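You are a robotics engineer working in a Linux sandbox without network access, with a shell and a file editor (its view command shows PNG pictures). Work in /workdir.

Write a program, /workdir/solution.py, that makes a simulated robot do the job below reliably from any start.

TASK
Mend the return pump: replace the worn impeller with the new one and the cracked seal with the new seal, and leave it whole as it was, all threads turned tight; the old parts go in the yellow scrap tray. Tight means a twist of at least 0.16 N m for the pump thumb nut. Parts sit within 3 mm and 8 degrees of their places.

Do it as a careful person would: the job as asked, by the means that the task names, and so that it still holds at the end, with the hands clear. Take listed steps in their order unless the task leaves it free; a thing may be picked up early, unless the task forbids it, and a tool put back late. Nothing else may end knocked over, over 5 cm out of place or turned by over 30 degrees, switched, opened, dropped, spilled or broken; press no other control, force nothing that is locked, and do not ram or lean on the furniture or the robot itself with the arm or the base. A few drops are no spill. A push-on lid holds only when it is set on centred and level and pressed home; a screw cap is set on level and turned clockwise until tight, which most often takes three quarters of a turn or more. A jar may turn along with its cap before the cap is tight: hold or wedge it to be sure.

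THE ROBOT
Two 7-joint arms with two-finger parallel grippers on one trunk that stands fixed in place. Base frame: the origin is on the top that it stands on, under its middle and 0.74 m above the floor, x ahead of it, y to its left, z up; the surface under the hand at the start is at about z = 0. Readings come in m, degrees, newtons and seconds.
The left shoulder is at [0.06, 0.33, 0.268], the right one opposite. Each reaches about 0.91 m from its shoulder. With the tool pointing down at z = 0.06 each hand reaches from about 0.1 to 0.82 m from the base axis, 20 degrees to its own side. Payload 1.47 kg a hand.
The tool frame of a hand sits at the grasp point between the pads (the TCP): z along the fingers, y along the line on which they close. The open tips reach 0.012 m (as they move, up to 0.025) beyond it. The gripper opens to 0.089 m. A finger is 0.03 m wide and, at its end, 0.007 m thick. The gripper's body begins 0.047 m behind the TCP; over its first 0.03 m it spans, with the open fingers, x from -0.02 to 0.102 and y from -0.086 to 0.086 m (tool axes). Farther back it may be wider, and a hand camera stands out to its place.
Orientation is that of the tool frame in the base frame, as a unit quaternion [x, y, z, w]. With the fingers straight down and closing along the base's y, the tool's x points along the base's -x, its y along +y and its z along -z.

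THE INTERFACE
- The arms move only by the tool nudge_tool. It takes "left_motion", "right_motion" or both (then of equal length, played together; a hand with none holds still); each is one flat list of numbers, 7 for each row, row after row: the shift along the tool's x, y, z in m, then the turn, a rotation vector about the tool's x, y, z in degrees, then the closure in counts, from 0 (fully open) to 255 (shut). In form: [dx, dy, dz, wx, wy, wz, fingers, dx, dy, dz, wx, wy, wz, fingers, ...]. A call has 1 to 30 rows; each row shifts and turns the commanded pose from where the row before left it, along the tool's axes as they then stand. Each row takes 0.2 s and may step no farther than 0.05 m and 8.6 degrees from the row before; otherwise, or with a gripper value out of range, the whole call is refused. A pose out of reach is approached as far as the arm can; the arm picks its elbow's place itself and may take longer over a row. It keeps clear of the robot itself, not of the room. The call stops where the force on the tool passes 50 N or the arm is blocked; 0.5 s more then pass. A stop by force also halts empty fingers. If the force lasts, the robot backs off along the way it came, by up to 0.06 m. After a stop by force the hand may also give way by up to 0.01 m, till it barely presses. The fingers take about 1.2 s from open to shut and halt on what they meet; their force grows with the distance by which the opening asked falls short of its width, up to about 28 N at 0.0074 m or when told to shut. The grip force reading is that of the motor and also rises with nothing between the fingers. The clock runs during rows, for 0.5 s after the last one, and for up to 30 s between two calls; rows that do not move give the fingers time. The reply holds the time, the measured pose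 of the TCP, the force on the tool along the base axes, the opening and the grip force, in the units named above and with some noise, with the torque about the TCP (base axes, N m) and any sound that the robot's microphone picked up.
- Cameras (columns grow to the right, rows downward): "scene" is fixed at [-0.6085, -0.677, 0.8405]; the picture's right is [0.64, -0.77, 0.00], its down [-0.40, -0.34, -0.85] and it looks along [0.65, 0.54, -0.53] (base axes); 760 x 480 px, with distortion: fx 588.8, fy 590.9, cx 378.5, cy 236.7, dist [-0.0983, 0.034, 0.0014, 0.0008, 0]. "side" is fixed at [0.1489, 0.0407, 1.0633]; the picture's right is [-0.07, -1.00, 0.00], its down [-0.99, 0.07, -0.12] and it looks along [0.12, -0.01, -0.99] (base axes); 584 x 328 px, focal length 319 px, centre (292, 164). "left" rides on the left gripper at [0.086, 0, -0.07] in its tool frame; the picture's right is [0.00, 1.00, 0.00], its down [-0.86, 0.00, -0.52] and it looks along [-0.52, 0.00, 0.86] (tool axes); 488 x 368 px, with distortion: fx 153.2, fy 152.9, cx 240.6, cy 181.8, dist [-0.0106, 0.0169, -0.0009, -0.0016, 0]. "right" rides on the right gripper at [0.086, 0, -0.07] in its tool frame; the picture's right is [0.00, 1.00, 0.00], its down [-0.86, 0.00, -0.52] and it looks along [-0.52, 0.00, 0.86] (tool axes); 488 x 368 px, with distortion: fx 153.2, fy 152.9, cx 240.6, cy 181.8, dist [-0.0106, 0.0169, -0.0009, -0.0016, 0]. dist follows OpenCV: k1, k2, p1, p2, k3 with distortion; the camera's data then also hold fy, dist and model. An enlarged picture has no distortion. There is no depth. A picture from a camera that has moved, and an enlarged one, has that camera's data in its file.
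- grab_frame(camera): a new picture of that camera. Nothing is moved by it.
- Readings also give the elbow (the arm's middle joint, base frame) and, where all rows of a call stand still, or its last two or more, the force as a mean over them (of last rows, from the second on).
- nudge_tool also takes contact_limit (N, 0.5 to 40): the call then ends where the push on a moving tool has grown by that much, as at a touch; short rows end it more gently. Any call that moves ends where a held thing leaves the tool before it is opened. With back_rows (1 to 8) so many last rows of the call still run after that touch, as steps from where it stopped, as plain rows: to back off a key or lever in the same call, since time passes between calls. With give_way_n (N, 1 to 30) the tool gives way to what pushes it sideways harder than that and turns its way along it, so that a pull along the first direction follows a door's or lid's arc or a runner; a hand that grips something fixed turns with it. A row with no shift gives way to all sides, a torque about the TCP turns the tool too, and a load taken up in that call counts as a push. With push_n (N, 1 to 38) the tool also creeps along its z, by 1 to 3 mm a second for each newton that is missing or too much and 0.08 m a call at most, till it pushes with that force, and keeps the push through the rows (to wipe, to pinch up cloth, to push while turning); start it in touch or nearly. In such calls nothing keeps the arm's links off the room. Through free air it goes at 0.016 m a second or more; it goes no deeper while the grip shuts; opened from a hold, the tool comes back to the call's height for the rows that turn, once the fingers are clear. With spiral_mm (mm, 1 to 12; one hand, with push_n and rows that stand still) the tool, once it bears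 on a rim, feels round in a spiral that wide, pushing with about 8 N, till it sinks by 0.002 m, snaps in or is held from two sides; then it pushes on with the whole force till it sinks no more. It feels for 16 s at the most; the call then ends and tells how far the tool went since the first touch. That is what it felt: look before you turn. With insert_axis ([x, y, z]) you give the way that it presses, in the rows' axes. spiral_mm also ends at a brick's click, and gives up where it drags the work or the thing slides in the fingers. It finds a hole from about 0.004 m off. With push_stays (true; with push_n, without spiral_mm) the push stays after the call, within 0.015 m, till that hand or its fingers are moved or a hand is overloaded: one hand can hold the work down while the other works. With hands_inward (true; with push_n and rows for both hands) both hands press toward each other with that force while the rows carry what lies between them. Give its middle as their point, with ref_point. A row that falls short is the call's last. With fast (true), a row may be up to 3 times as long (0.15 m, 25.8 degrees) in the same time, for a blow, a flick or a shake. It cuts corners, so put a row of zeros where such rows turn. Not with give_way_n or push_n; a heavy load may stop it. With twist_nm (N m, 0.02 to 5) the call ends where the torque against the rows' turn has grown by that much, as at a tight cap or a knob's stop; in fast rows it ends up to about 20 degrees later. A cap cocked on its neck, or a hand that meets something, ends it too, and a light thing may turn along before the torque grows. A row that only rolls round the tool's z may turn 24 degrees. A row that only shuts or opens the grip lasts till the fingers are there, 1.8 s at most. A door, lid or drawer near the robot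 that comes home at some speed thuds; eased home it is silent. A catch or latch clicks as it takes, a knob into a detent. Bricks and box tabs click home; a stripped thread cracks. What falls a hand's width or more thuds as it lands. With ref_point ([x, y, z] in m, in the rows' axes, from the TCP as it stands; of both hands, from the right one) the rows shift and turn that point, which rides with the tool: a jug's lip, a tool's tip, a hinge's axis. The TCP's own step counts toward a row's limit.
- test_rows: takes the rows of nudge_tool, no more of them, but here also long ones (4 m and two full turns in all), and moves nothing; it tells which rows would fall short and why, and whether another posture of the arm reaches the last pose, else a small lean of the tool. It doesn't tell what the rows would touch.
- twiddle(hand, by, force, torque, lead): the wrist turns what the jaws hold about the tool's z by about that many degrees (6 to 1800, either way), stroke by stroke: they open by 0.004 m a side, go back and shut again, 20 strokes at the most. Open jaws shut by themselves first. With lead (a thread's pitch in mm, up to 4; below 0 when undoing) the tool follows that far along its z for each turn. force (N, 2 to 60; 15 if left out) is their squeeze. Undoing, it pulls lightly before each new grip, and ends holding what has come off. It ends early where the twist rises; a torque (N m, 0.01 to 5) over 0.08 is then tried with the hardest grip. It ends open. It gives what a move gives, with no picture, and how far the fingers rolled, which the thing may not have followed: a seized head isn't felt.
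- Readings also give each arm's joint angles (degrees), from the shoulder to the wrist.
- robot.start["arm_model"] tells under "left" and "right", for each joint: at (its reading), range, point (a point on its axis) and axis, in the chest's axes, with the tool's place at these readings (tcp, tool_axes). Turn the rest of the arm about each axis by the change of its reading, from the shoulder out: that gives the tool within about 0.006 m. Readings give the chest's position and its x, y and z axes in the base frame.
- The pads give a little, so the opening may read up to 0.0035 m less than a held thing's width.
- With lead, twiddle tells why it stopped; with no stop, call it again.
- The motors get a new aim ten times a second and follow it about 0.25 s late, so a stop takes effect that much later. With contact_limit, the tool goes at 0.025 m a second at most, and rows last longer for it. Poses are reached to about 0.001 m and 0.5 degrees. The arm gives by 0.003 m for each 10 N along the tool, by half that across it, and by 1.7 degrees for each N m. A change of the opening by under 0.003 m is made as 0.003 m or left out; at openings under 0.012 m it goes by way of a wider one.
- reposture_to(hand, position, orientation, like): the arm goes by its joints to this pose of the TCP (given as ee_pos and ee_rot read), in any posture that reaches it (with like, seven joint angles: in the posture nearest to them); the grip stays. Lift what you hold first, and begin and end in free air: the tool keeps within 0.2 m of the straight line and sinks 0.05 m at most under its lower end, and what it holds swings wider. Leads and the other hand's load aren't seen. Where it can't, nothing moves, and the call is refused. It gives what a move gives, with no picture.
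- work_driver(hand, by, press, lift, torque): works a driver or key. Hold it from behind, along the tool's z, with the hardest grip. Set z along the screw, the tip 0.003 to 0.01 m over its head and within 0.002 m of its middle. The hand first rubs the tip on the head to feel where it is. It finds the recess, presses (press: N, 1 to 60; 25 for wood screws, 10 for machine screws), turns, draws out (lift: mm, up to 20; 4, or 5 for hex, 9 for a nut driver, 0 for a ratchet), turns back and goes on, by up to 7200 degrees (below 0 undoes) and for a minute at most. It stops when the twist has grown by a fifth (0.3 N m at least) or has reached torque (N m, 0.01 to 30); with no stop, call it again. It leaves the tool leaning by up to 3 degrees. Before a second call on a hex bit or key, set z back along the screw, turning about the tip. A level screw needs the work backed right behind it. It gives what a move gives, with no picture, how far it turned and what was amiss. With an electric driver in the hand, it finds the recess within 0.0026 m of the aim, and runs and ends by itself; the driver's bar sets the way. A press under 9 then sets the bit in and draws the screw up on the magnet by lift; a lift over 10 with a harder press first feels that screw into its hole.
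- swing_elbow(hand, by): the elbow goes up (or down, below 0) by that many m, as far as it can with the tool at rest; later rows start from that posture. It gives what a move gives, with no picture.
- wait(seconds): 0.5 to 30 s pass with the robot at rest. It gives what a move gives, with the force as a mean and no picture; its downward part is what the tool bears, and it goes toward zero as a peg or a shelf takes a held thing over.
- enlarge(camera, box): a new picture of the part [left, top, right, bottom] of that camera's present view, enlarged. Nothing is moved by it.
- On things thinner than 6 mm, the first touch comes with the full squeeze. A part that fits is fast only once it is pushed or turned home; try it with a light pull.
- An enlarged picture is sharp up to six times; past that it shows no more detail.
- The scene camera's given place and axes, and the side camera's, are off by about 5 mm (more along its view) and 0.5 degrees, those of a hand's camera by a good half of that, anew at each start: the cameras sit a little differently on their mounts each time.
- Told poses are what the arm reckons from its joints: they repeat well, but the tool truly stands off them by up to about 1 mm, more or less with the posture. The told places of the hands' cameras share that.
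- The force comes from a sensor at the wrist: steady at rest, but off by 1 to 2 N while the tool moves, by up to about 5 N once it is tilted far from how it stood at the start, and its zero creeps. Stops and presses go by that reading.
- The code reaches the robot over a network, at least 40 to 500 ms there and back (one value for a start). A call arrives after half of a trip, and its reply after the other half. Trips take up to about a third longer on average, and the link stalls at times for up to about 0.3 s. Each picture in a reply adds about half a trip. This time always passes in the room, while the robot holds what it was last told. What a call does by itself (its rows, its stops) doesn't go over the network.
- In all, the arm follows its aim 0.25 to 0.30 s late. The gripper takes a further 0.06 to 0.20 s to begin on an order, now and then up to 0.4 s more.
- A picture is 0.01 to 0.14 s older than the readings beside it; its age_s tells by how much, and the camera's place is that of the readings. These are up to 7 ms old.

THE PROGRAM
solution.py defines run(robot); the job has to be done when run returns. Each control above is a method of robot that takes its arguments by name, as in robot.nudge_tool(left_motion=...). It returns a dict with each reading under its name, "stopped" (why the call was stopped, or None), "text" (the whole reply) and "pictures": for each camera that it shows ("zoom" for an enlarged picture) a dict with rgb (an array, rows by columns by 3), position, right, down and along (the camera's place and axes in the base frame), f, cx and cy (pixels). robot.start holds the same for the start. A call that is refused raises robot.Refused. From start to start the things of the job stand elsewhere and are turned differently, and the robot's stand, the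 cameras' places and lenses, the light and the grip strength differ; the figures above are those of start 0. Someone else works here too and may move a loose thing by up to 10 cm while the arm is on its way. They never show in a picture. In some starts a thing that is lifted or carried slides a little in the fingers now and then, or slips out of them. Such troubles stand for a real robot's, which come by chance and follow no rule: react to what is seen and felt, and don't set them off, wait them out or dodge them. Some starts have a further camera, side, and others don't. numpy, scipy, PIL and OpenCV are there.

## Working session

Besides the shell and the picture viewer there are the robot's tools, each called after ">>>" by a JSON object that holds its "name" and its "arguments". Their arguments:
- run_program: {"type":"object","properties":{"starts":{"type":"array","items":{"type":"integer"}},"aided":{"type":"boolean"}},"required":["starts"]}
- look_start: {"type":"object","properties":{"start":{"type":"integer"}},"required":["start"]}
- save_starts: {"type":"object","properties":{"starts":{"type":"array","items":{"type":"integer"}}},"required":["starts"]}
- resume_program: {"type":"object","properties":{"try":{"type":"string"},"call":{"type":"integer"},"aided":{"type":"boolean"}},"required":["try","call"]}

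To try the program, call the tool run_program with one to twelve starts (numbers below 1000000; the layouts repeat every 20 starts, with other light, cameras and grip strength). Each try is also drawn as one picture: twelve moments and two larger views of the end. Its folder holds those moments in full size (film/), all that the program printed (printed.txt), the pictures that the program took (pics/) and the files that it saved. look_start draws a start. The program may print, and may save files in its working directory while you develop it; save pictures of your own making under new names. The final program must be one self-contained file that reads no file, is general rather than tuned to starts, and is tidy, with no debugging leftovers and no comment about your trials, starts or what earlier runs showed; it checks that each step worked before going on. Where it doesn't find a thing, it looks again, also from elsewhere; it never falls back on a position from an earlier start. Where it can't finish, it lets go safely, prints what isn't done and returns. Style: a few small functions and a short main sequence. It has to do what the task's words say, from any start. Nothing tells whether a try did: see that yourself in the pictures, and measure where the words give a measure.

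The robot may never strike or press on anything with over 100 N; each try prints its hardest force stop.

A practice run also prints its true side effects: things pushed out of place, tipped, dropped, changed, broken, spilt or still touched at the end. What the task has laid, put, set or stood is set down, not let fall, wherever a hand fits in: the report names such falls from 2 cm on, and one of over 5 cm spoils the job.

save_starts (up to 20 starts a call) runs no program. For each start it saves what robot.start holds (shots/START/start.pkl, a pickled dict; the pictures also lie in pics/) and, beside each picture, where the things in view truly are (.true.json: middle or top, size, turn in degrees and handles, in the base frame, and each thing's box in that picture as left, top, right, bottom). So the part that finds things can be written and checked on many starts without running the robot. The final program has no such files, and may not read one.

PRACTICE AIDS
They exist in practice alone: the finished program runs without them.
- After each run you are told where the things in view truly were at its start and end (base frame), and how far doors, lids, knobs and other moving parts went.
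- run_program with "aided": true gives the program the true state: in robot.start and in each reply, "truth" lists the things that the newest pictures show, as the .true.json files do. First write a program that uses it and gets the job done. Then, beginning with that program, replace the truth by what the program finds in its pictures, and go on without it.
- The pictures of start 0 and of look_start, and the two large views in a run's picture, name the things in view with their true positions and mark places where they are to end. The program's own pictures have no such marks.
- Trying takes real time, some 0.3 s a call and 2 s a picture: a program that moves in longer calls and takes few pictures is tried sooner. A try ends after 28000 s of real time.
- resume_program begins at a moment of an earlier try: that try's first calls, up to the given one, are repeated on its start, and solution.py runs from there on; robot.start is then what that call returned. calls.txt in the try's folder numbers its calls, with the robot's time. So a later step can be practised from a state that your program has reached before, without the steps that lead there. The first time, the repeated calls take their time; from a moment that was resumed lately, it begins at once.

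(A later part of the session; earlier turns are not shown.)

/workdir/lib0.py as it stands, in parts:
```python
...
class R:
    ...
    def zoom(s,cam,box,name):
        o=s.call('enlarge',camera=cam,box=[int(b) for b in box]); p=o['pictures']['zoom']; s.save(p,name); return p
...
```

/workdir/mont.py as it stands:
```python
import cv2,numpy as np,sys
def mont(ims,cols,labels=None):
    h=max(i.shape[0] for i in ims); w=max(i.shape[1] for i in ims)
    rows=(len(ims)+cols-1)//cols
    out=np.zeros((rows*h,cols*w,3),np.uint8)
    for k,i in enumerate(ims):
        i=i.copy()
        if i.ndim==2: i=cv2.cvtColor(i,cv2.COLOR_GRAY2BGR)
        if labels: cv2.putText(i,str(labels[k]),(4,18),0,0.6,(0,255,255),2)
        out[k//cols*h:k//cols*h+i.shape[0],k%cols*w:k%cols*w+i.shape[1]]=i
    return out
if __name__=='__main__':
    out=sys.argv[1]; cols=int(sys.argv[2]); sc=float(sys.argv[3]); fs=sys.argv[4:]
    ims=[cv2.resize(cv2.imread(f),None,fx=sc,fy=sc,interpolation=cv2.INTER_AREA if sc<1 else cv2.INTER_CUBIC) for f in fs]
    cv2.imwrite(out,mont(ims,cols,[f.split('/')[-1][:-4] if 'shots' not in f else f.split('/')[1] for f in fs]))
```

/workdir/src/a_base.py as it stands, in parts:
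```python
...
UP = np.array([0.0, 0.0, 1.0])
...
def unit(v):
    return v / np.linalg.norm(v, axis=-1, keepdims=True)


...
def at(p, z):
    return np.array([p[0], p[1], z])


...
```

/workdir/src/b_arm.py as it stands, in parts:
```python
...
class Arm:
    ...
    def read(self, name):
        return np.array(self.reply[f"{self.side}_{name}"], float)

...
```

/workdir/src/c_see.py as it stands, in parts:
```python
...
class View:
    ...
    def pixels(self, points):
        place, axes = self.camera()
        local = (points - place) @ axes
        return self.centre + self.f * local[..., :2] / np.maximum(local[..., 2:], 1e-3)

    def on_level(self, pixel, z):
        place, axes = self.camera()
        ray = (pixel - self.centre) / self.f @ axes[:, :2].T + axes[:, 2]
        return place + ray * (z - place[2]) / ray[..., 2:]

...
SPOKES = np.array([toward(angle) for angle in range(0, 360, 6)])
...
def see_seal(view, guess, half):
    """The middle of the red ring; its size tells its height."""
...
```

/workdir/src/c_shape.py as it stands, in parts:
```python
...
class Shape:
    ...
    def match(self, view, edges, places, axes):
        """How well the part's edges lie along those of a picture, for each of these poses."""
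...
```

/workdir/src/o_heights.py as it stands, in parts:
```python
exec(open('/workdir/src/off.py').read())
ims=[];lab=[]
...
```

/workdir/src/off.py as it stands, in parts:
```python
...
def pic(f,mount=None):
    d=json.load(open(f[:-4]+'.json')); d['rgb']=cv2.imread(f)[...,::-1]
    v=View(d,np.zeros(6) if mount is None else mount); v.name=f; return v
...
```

```bash
cd /workdir; grep -H MEASURE runs/036*/log.txt | sed 's/log.txt.*0.3://'; sed -n 806,832p runs/036_start2/log.txt | cut -c1-200; grep -h "fingers rolled" runs/036*/log.txt | grep "'by': 25" | sed 's/.*\[.fingers/fingers/' | sort | uniq -c
```

```text
runs/036_start11/ [-61, -2, -6, -6, 3, 8]
runs/036_start11/ [-55, -25, -20, -18, -14, -4]
runs/036_start14/ [-57, -16, -4, 8, 7, 9]
runs/036_start14/ [-60, -22, -9, 4, 3, 5]
runs/036_start16/ [-60, -10, -3, -9, 1, 4]
runs/036_start16/ [-57, -21, -24, -16, -18, -13]
runs/036_start18/ [-61, 3, 1, 4, 10, 13]
runs/036_start18/ [-29, -28, -24, -15, 0, 0]
runs/036_start19/ [-60, 0, 1, 1, 11, 14]
runs/036_start19/ [-71, -28, -27, -24, -19, -11]
runs/036_start2/ [-50, -5, 5, 11, 13, 14]
runs/036_start2/ [-31, -24, -8, -8, -4, -1]
runs/036_start3/ [-61, -3, -3, 1, 3, 6]
runs/036_start3/ [-46, -22, -7, -5, -4, -1]
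runs/036_start6/ [-59, -5, 2, 7, 9, 10]
runs/036_start6/ [-30, -28, -11, -7, -6, -2]
runs/036_start7/ [-60, -10, -1, 8, 12, 15]
runs/036_start7/ [-56, -27, -12, -11, -7, -4]
runs/036_start9/ [-51, -12, -7, -5, -2, 5]
runs/036_start9/ [-61, -28, -15, -7, -2, -1]
601 nud l t 1059.2 [0.1109, -0.0775, 0.14] F [0.2, 0.5, 0.2] gap 0.0304 0.0 q [42, -6, 41, 137, 5, 47, 107]  
602 nud l t 1060.3 [0.1103, -0.0785, 0.14] F [-0.1, 0.4, 0.3] gap 0.0304 0.0 q [42, -5, 41, 137, 5, 47, 106]  
603 nud l t 1061.3 [0.1107, -0.0785, 0.1399] F [0.3, 0.7, 0.3] gap 0.0304 0.1 q [42, -5, 41, 137, 5, 47, 106]  
604 nud l t 1062.7 [0.1104, -0.0775, 0.1396] F [-0.9, 3.6, 1.4] gap 0.0248 27.5 q [42, -5, 41, 137, 5, 47, 106]  
605 twi l t 1080.0 [0.11, -0.0775, 0.1392] F [0.2, 0.6, 0.3] gap 0.0368 0.1 q [48, -5, 35, 137, 4, 47, -20] {'by': 220, 'force': 60, 'lead': 1.0, 'torque': 0.2} ['fingers rolled: 176.0', 'strokes: 3',
606 twi l t 1094.9 [0.11, -0.0776, 0.1391] F [0.5, 1.0, 0.3] gap 0.038 0.0 q [49, -5, 34, 137, 4, 47, -47] {'by': 25, 'force': 60, 'lead': 1.0, 'torque': 0.3} ['fingers rolled: 14.0', 'strokes: 2', 's
607 twi l t 1109.1 [0.1102, -0.0773, 0.1389] F [0.1, 0.9, 0.4] gap 0.036 0.0 q [49, -5, 34, 137, 4, 47, -48] {'by': 25, 'force': 60, 'lead': 1.0, 'torque': 0.3} ['fingers rolled: 1.0', 'strokes: 2', '
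608 nud l t 1110.3 [0.1102, -0.0773, 0.1389] F [0.2, 0.6, 0.3] gap 0.0312 0.1 q [49, -5, 34, 137, 4, 47, -48]  
609 nud l t 1111.8 [0.1105, -0.0769, 0.1589] F [0.4, 0.5, 0.3] gap 0.0312 0.0 q [49, -7, 33, 136, 5, 50, -50]  
610 nud l t 1113.3 [0.1102, -0.077, 0.2004] F [0.2, 0.6, 0.5] gap 0.0312 0.1 q [49, -11, 32, 132, 7, 58, -51]  
611 pic left
# sight thumb nut 0.008 [-0.   0.3  0. ]
# STEP measure after call 611
612 nud l t 1115.7 [0.11, -0.0769, 0.3] F [0.3, 0.7, 0.3] gap 0.0312 0.0 q [49, -16, 30, 119, 8, 75, -53]  
613 rep l t 1117.6 [0.1099, -0.0301, 0.3402] F [0.1, 0.9, 0.6] gap 0.0312 0.0 q [79, -22, 2, 120, 1, 82, -1]  
614 test left ok
615 test left ok
# plan thumb nut left 1.91 tests 2 [([0.11, 0.018, 0.14], 9, 0, 0, 1.72), ([0.25, -0.08, 0.031], 25, 0, 0, 0.05)]
616 nud l t 1119.2 [0.1101, -0.0302, 0.3402] F [0.3, 0.6, 0.4] gap 0.0312 0.0 q [79, -22, 2, 120, 1, 82, -1]  
617 nud l t 1120.7 [0.1108, 0.0183, 0.2002] F [0.2, 0.6, 0.2] gap 0.0312 0.0 q [79, -29, 2, 149, 1, 60, -1]  
618 nud l t 1121.7 [0.1108, 0.0184, 0.1848] F [0.3, 0.6, 0.0] gap 0.0312 0.1 q [79, -28, 2, 150, 1, 58, -1]  
619 nud l t 1123.7 [0.1108, 0.0181, 0.1593] F [0.4, 0.8, 0.3] gap 0.0312 0.0 q [78, -25, 2, 153, 1, 52, -1] {'contact_limit': 4} 
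620 nud l t 1124.7 [0.1108, 0.0179, 0.1575] F [0.3, 0.8, 0.1] gap 0.0312 0.0 q [78, -25, 2, 153, 1, 52, -1]  
621 nud l t 1126.9 [0.1108, 0.0182, 0.1393] F [0.5, 0.7, 0.3] gap 0.0312 0.1 q [78, -23, 3, 155, 1, 48, -1] {'contact_limit': 4} 
622 nud l t 1128.5 [0.11, 0.0181, 0.1393] F [-2.1, -0.5, 0.3] gap 0.0248 27.6 q [78, -23, 3, 155, 2, 48, -1]  
623 twi l t 1134.8 [0.1098, 0.0187, 0.1404] F [0.4, 0.7, 0.3] gap 0.0372 0.0 q [60, -25, 22, 155, 12, 49, 51] {'by': -60, 'force': 60, 'lead': -1.0, 'torque': 1.0} ['fingers rolled: -60.0', 'strokes: 
624 nud l t 1136.4 [0.1098, 0.0186, 0.1404] F [0.4, 0.7, 0.4] gap 0.0312 0.1 q [60, -25, 22, 155, 12, 49, 51]  
      4 fingers rolled: 0.0', 'strokes: 2', 'stopped: the twist at the wrist rose to the torque asked for']
     15 fingers rolled: 1.0', 'strokes: 2', 'stopped: the twist at the wrist rose to the torque asked for']
      1 fingers rolled: 12.0', 'strokes: 2', 'stopped: the twist at the wrist rose to the torque asked for']
      2 fingers rolled: 14.0', 'strokes: 2', 'stopped: the twist at the wrist rose to the torque asked for']
     10 fingers rolled: 25.0', 'strokes: 1']
      3 fingers rolled: 25.0', 'strokes: 2']
      2 fingers rolled: 6.0', 'strokes: 2', 'stopped: the twist at the wrist rose to the torque asked for']
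      3 fingers rolled: 8.0', 'strokes: 2', 'stopped: the twist at the wrist rose to the torque asked for']
```

```bash
cd /workdir; grep -n "^#" runs/036_start17/log.txt | cut -c1-220 | sed -n 1,60p; ls runs/036_start17/pics/*zoom.png | tr '\n' ' ' | sed 's#runs/036_start17/pics/##g'
```

```text
9:# STEP find the pump and the spares after call 0
25:# found [array([ 0.146, -0.228,  0.02 ]), array([ 0.346, -0.236,  0.04 ]), array([0.218, 0.324, 0.015])] [[0.15912356 0.11749197 0.126     ]
44:# calibrated left 5 [ -3.5   3.6  -1.    2.6   3.4   2.7 159.8 117.2 160.2  21.2] 1.2
63:# calibrated right 5 [  0.9   1.6  -2.3   2.8   3.6   1.6 161.  117.4 161.4  21.4] 0.8
64:# outlet [0.27818248 0.2644406 ] -89.74127440851996
65:# STEP undo the first nut after call 50
70:# plan thumb nut right 1.77 tests 2 [([0.161, 0.117, 0.14], -13, 0, 0, 1.72), ([0.31, 0.064, 0.031], -17, 0, 0, 0.05)]
154:# set down -0.0004
160:# sight thumb nut 0.03 [ 1.7 -1.4  0. ]
161:# STEP undo the second nut after call 126
166:# plan thumb nut right 1.77 tests 2 [([0.161, 0.021, 0.14], -16, 0, 0, 1.72), ([0.286, 0.148, 0.031], 20, 0, 0, 0.05)]
245:# TROUBLE the right arm did not get through: stopped in row 16 (right hand): the held thing left the tool; the commanded pose is now the measured one
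250:# STEP undo the second nut after call 197
263:# fit thumb nut guess [0.272 0.133 0.008] 3 score 0.11 [0.259 0.109 0.011] 71
288:# fit thumb nut guess [0.254 0.084 0.008] 3 score 0.74 [0.255 0.083 0.008] 6
289:# STEP take the cover off after call 233
294:# plan cover right 4.33 tests 2 [([0.161, 0.069, 0.142], 76, 0, 0, 4.17), ([0.503, -0.269, 0.059], -7, 0, 0, 0.0)]
314:# set down 0.0015
321:# sight cover 0.03 [-0.  -0.1  0. ]
322:# STEP scrap the worn impeller after call 255
329:# tray (array([0.21886005, 0.32558388, 0.03      ]), -72.12130737304688)
330:# in tray worn impeller 0.0
335:# plan worn impeller right 1.33 tests 3 [([0.161, 0.069, 0.108], -14, 0, 0, 0.95), ([0.21, 0.351, 0.069], 60, 12, 12, 0.0)]
351:# set down 0.0011
363:# tray (array([0.21870499, 0.32561453, 0.03      ]), -72.12130737304688)
364:# in tray worn impeller 0.15
365:# STEP scrap the cracked seal after call 290
371:# tray (array([0.2186266 , 0.32560947, 0.03      ]), -72.25532531738281)
372:# in tray cracked seal 0.0
376:# plan cracked seal right 1.96 tests 2 [([0.138, 0.076, 0.104], 8, 7, 0, 1.55), ([0.219, 0.296, 0.049], 9, 17, 24, 0.08)]
396:# set down -0.0047
408:# tray (array([0.21868039, 0.32551678, 0.03      ]), -72.4075698852539)
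409:# in tray cracked seal 0.28
410:# STEP fit the new seal after call 327
415:# plan new seal left 1.76 tests 2 [([0.167, -0.216, 0.044], -16, 7, 0, 0.0), ([0.182, 0.057, 0.104], 57, 7, 0, 1.55)]
419:# sight new seal 0.03 [-2.   2.7 -0.4]
422:# sight new seal 0.03 [0.  0.1 0.2]
443:# held new seal [-0.1  1.4 -0.1]
448:# seal touch 0.0004
456:# seal press -0.0009
459:# sight new seal 0.008 [ 0.1  0.5 -0.6]
460:# STEP fit the new impeller after call 357
466:# plan new impeller right 1.19 tests 2 [([0.346, -0.236, 0.064], -12, 0, 0, 0.0), ([0.16, 0.069, 0.108], -14, 0, 0, 0.95)]
470:# star [ 0.34799472 -0.23713645  0.052     ] 0.26842138171195984
471:# sight new impeller 0.03 [ 2.  -1.1  0. ]
474:# star [ 0.3476352  -0.23693471  0.052     ] 0.22448493540287018
475:# sight new impeller 0.03 [-0.4  0.2  0. ]
495:# star [0.16185447 0.06961348 0.15040023] 0.11688312143087387
496:# held new impeller None
501:# home new impeller 0.0335
505:# home after spiral -0.0004
510:# star [0.16155039 0.06957477 0.096     ] 0.2639046013355255
511:# sight new impeller 0.008 [0.4 0.2 0. ]
512:# STEP fit the cover after call 387
517:# plan cover right 0.56 tests 2 [([0.503, -0.269, 0.059], -8, 0, 0, 0.0), ([0.161, 0.069, 0.142], 76, 0, 0, 0.4)]
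521:# sight cover 0.03 [-0.  -0.  -0.2]
524:# sight cover 0.03 [ 0.3 -0.1  0.2]
539:# TROUBLE the right arm did not get through: stopped in row 3 (right hand): the held thing left the tool; the commanded pose is now the measured one
543:# STEP fit the cover after call 407
556:# fit cover guess [ 0.503 -0.269  0.025] 3 score 0.09 [ 0.545 -0.233  0.049] 119
005_zoom.png 007_zoom.png 012_zoom.png 015_zoom.png 019_zoom.png 025_zoom.png 029_zoom.png 032_zoom.png 036_zoom.png 039_zoom.png 047_zoom.png 051_zoom.png 054_zoom.png 058_zoom.png 061_zoom.png 154_zoom.png 240_zoom.png 244_zoom.png 247_zoom.png 251_zoom.png 253_zoom.png 258_zoom.png 260_zoom.png 267_zoom.png 270_zoom.png 273_zoom.png 297_zoom.png 303_zoom.png 334_zoom.png 339_zoom.png 373_zoom.png 380_zoom.png 382_zoom.png 395_zoom.png 404_zoom.png 413_zoom.png 415_zoom.png 427_zoom.png 436_zoom.png 443_zoom.png 445_zoom.png 463_zoom.png 466_zoom.png 469_zoom.png 474_zoom.png 476_zoom.png 480_zoom.png 482_zoom.png 488_zoom.png 491_zoom.png 495_zoom.png 513_zoom.png 516_zoom.png 519_zoom.png 523_zoom.png 525_zoom.png 530_zoom.png 532_zoom.png 539_zoom.png 549_zoom.png 552_zoom.png 555_zoom.png 576_zoom.png 579_zoom.png 582_zoom.png 603_zoom.png 606_zoom.png 609_zoom.png 614_zoom.png 616_zoom.png 620_zoom.png 622_zoom.png 629_zoom.png 
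```

```bash
cd /workdir; grep -n "^#" runs/036_start14/log.txt | cut -c1-200 | sed -n '/fit the new seal/,/fit the new impeller/p'; grep -n "T new seal" runs/036_start14/log.txt
```

```text
428:# STEP fit the new seal after call 324
433:# plan new seal left 1.77 tests 2 [([0.255, -0.243, 0.044], -23, 7, 0, 0.0), ([0.181, 0.059, 0.104], 58, 7, 0, 1.55)]
437:# sight new seal 0.03 [-0.6 -7.2 -0.6]
440:# sight new seal 0.03 [-0.4  0.1 -0.1]
461:# held new seal [ 0.8  2.9 -4. ]
466:# seal touch 0.0041
474:# seal press 0.0014
477:# sight new seal 0.008 [-0.6 -5.2  4.2]
478:# TROUBLE the new seal is not down in its place
481:# STEP fit the new seal after call 356
495:# fit new seal guess [0.16  0.064 0.085] 3 score 0.94 [0.159 0.066 0.08 ] 3
500:# plan new seal right 1.65 tests 2 [([0.181, 0.063, 0.104], -8, 0, 0, 1.44), ([0.32, 0.064, 0.026], -33, 0, 0, 0.2)]
522:# set down 0.0022
540:# fit new seal guess [0.298 0.064 0.002] 3 score 0.93 [0.3   0.065 0.002] 0
545:# plan new seal right 2.05 tests 2 [([0.284, 0.082, 0.025], 22, 7, 0, 0.43), ([0.137, 0.076, 0.104], 9, 7, 0, 1.55)]
549:# sight new seal 0.03 [-0.  -0.3  0.6]
552:# sight new seal 0.03 [-0.   0.3  0.1]
569:# TROUBLE the right arm did not get through: stopped in row 5 (right hand): the held thing left the tool; the commanded pose is now the measured one
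573:# STEP fit the new seal after call 424
598:# fit new seal guess [ 0.39  -0.192  0.035] 3 score 0.90 [ 0.41  -0.195  0.002] 179
604:# plan new seal left 2.35 tests 2 [([0.386, -0.197, 0.025], 23, 7, 0, 0.4), ([0.139, 0.059, 0.104], -20, 7, 0, 1.55)]
608:# sight new seal 0.03 [ 0.7 -0.7  0.3]
612:# sight new seal 0.03 [-0.1  0.1 -0.1]
632:# held new seal [-0.4  2.1 -4. ]
637:# seal touch 0.004
646:# seal press -0.0008
649:# sight new seal 0.008 [-0.7  0.8 -1.3]
650:# STEP fit the new impeller after call 480
1:   T new seal [0.237, -0.267, 0.02] -97.0 0
445:   T new seal [0.237, -0.267, 0.019] -97.0 0
447:   T new seal [0.237, -0.267, 0.02] -96.0 0
449:   T new seal [0.237, -0.266, 0.031] -96.0 0
451:   T new seal [0.237, -0.266, 0.066] -96.0 0
453:   T new seal [0.237, -0.266, 0.117] -96.0 0
455:   T new seal [0.236, -0.266, 0.176] -96.0 0
457:   T new seal [0.161, 0.07, 0.173] -172.0 3
459:   T new seal [0.161, 0.069, 0.1] -171.0 3
463:   T new seal [0.16, 0.066, 0.089] -171.0 3
465:   T new seal [0.159, 0.067, 0.084] -171.0 3
468:   T new seal [0.16, 0.066, 0.082] -169.0 4
473:   T new seal [0.159, 0.066, 0.082] -170.0 4
509:   T new seal [0.16, 0.067, 0.082] -173.0 4
511:   T new seal [0.16, 0.066, 0.094] -173.0 4
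513:   T new seal [0.16, 0.066, 0.13] -173.0 4
515:   T new seal [0.161, 0.067, 0.177] -173.0 4
517:   T new seal [0.3, 0.064, 0.176] -164.0 4
519:   T new seal [0.299, 0.064, 0.027] -164.0 4
521:   T new seal [0.3, 0.064, 0.004] -164.0 4
524:   T new seal [0.3, 0.064, 0.003] -166.0 0
558:   T new seal [0.3, 0.065, 0.003] -165.0 0
560:   T new seal [0.3, 0.065, 0.015] -165.0 0
562:   T new seal [0.3, 0.064, 0.049] -165.0 0
564:   T new seal [0.3, 0.064, 0.1] -165.0 0
566:   T new seal [0.3, 0.064, 0.176] -165.0 0
568:   T new seal [0.396, -0.204, 0.024] 127.0 55
571:   T new seal [0.409, -0.195, 0.003] 112.0 0
618:   T new seal [0.41, -0.195, 0.003] 111.0 0
620:   T new seal [0.41, -0.195, 0.014] 111.0 0
622:   T new seal [0.41, -0.195, 0.049] 111.0 0
624:   T new seal [0.41, -0.195, 0.1] 111.0 0
626:   T new seal [0.409, -0.195, 0.176] 111.0 0
628:   T new seal [0.16, 0.069, 0.174] 135.0 3
630:   T new seal [0.16, 0.069, 0.1] 135.0 3
634:   T new seal [0.16, 0.067, 0.09] 135.0 3
636:   T new seal [0.16, 0.067, 0.084] 135.0 3
639:   T new seal [0.16, 0.069, 0.081] 135.0 2
645:   T new seal [0.16, 0.07, 0.081] 135.0 0
```

```bash
cd /workdir; for r in runs/032* runs/036*; do echo $r $(grep -h "^# held new seal\|^# seal touch\|^# seal press" $r/log.txt | sed 's/# //; s/held new seal//') '|' $(grep -A12 "^# seal press" $r/log.txt | grep "sight new seal" | sed 's/# sight new seal 0.008//') '|' $(grep -h "^# plan cover" $r/log.txt | head -1 | sed 's/.*\[(\(\[[^]]*\]\).*(\(\[[^]]*\]\).*/\1 \2/'); done; python3 mont.py v/c.png 3 0.45 runs/036_start17/pics/{303,513,516,519,549,555}_zoom.png
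```

```text
runs/032_start0 [-1.4 2.5 -3.7] seal touch 0.0039 seal press -0.0008 | [ 0.2 0.1 -0.9] | [0.209, -0.03, 0.142] [0.391, 0.151, 0.059]
runs/032_start1 [-0.1 3.6 -3.9] seal touch 0.0046 seal press -0.0006 | [ 0. -0.1 -0.9] | [0.209, 0.071, 0.142] [0.467, -0.317, 0.059]
runs/032_start10 [ 0.1 -1.5 1.2] seal touch 0.0001 seal press -0.0012 | [ 0.3 -0.6 -1.6] | [0.21, -0.031, 0.142] [0.413, -0.127, 0.059]
runs/032_start12 None seal touch 0.0024 seal press -0.0009 | [ 1.2 -0.2 0.3] | [0.21, -0.08, 0.142] [0.431, 0.271, 0.059]
runs/032_start13 None seal touch 0.0016 seal press -0.0009 | [-1.5 0.1 -2. ] | [0.569, 0.09, 0.142] [0.353, 0.077, 0.059]
runs/032_start15 None seal touch 0.0019 seal press -0.001 | [-0.7 -0.6 -1.2] | [0.211, 0.171, 0.142] [0.503, -0.077, 0.059]
runs/032_start19 None seal touch 0.0019 seal press -0.0009 | [ 0. -2.1 -1.9] | [0.209, -0.03, 0.142] [0.233, -0.235, 0.059]
runs/032_start3 [-0.5 -2.2 0.2] seal touch 0.0005 seal press -0.0009 | [0.5 0.1 0.1] | [0.211, 0.069, 0.142] [0.431, -0.305, 0.059]
runs/032_start5 [ 1.5 -1.5 -3.9] seal touch 0.0036 seal press -0.0008 | [-0.3 -0.7 -0.9] | [0.16, 0.121, 0.142] [0.346, 0.173, 0.059]
runs/032_start8 [-0.1 1.9 1. ] seal touch 0.0003 seal press -0.0008 | [ 0.1 0.2 -0.8] | [0.16, -0.079, 0.142] [0.431, 0.391, 0.059]
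runs/036_start11 [-0.1 2.2 0.4] seal touch -0.0002 seal press -0.0014 | [ 0.5 -0.9 0.3] | [0.161, 0.021, 0.142] [0.347, -0.101, 0.059]
runs/036_start14 [ 0.8 2.9 -4. ] seal touch 0.0041 seal press 0.0014 [-0.4 2.1 -4. ] seal touch 0.004 seal press -0.0008 | [-0.6 -5.2 4.2] [-0.7 0.8 -1.3] | [0.16, 0.071, 0.142] [0.431, -0.281, 0.059]
runs/036_start16 None seal touch 0.0029 seal press -0.0002 | [ 0.5 -1.9 -2.1] | [0.211, 0.072, 0.142] [0.479, -0.101, 0.059]
runs/036_start17 [-0.1 1.4 -0.1] seal touch 0.0004 seal press -0.0009 | [ 0.1 0.5 -0.6] | [0.161, 0.069, 0.142] [0.503, -0.269, 0.059]
runs/036_start18 [0.3 1.2 0.2] seal touch 0.0002 seal press -0.0011 | [ 0.1 0.9 -1.5] | [0.16, 0.071, 0.142] [0.443, -0.149, 0.059]
runs/036_start19 None seal touch 0.0021 seal press -0.0009 | [ 0.6 -1.4 -1.6] | [0.209, -0.03, 0.142] [0.233, -0.235, 0.059]
runs/036_start2 [-0.1 2.5 -2.9] seal touch 0.0036 seal press -0.0013 | [-0. 0.8 -1.1] | [0.111, -0.03, 0.142] [0.431, 0.235, 0.059]
runs/036_start3 [ 0.9 -1. 3.5] seal touch 0.0005 seal press -0.0008 | [ 0.8 -0.4 0. ] | [0.211, 0.07, 0.142] [0.431, -0.305, 0.059]
runs/036_start6 None seal touch 0.002 seal press -0.0012 | [-0.3 0.4 -1.2] | [0.21, -0.081, 0.142] [0.491, 0.247, 0.059]
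runs/036_start7 [ 0.2 0.6 -1.6] seal touch 0.0016 seal press -0.0004 | [ 0.5 -0.2 -0. ] | [0.21, 0.07, 0.142] [0.455, -0.293, 0.059]
runs/036_start9 [0.3 1.5 1.3] seal touch -0.0 seal press -0.0013 | [ 0.5 0.1 -0.5] | [0.16, 0.07, 0.142] [0.419, -0.413, 0.059]
```

View /workdir/v/c.png

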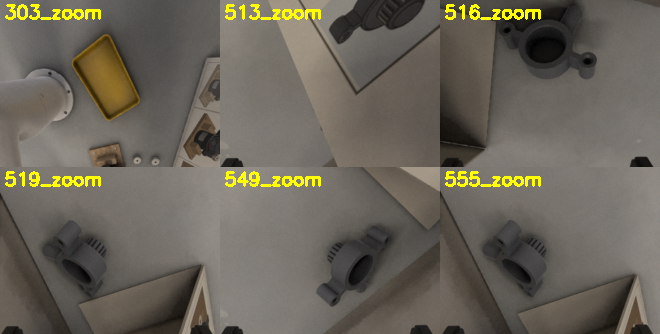

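```bash
cd /workdir; cat > src/o_held.py <<'E'
exec(open('/workdir/src/off.py').read())
import re
ims=[]
for run in sys.argv[1:]:
    L=open(run+'/log.txt').read().split('\n'); cal={}
    num=lambda s:np.array([float(x) for x in re.findall(r'-?\d+\.?\d*',s)])
    for l in L:
        if l.startswith('# calibrated'): cal[l.split()[2]]=num(l[l.index('['):l.index(']')])/1000
    Z=sorted(glob.glob(run+'/pics/*zoom.png')); k=0
    for i,l in enumerate(L):
        if re.match(r'\d+ pic',l): k+=1; side=l.split()[2]
        if l.startswith('   T new seal'): T=num(l)[:3]
        if ' nud ' in l: tcp=num(l[l.index('['):l.index(']')])
        if l.startswith('# held new seal'):
            c=cal[side]; v=pic(Z[k-1],c[:6]); mid=at(c[6:].reshape(2,2).mean(0),0.1005)
            out=unit(at(tcp-mid,0)); R=np.array([out,np.cross(UP,out),UP])
            s=see_seal(v,mid,0.012)
            f=lambda p:None if p is None else ((R@(p-mid))*1000).round(1)
            print(run[5:],side,'true',f(T),'seen',f(s),'level',None if s is None else f(v.on_level(v.pixels(s),0.1005)))
            im=cv2.imread(v.name)
            for r in (0.021,0.027):
                for u in v.pixels(mid+SPOKES*r): cv2.circle(im,(int(u[0]),int(u[1])),2,(0,255,0),-1)
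            ims.append(cv2.resize(im,None,fx=.55,fy=.55,interpolation=cv2.INTER_AREA))
cv2.imwrite('/workdir/v/c.png',mont(ims[:12],4))
E
python3 src/o_held.py runs/036* runs/032*
```

```text
036_start11 left true [-0.4 -0.7  3.5] seen [-1.   1.5  0.5] level [-1.1  2.   0. ]
036_start14 left true [ 0.7 -0.3 -0.5] seen [ 0.3  2.7 -4. ] level [ 1.7 -0.9  0. ]
036_start14 left true [ 0.8  0.2 -0.5] seen [-0.1 -1.7 -3.9] level [0.8 1.8 0. ]
036_start16 right true [ 0.6  1.7 -1.5] seen None level None
036_start17 left true [ 0.1 -0.2  2.5] seen [-0.9  0.5  0.1] level [-1.   0.6  0. ]
036_start18 left true [ 1.3 -0.1  2.5] seen [0.2 1.5 0.7] level [0.1 2.2 0. ]
036_start19 right true [ 0.2 -0.1  0.5] seen None level None
036_start2 left true [-0.5  0.  -0.5] seen [-0.3  2.7 -3.5] level [ 0.7 -0.5  0. ]
036_start3 right true [ 1.1 -0.5  3.5] seen [ 1.9 -1.   3.3] level [ 0.9 -4.2  0. ]
036_start6 left true [ 0.5  0.6 -1.5] seen None level None
036_start7 left true [-1.9 -0.9 -0.5] seen [-0.6 -0.4 -1.4] level [-0.2 -1.6  0. ]
036_start9 left true [0.6 1.  2.5] seen [-0.4  0.9  1.2] level [-0.8  2.  -0. ]
032_start0 left true [ 0.9 -0.2 -1.5] seen [-1.4  2.3 -4. ] level [-0.2 -1.4  0. ]
032_start1 left true [ 0.1  2.  -0.5] seen [-0.6  4.6 -3.9] level [0.4 0.9 0. ]
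032_start10 right true [-1.2  0.6  3.5] seen [-1.7 -0.9  2.2] level [-2.4 -3.   0. ]
032_start12 left true [ 0.9  0.4 -1.5] seen None level None
032_start13 left true [-0.7 -0.4 -0.5] seen [-2.3 -4.  -4.7] level [-0.7  0.2  0. ]
032_start15 right true [ 1.3  1.2 -0.5] seen None level None
032_start19 right true [ 0.1  0.  -0.5] seen None level None
032_start3 right true [1.2 0.5 2.5] seen [ 1.1 -2.2  0.6] level [ 0.9 -2.8  0. ]
032_start5 right true [-1.   1.  -0.5] seen [-2.3  2.1 -3.5] level [-1.4 -1.   0. ]
032_start8 left true [-0.2  0.5  2.5] seen [-0.3  1.6  1.3] level [-0.7  2.8 -0. ]
```

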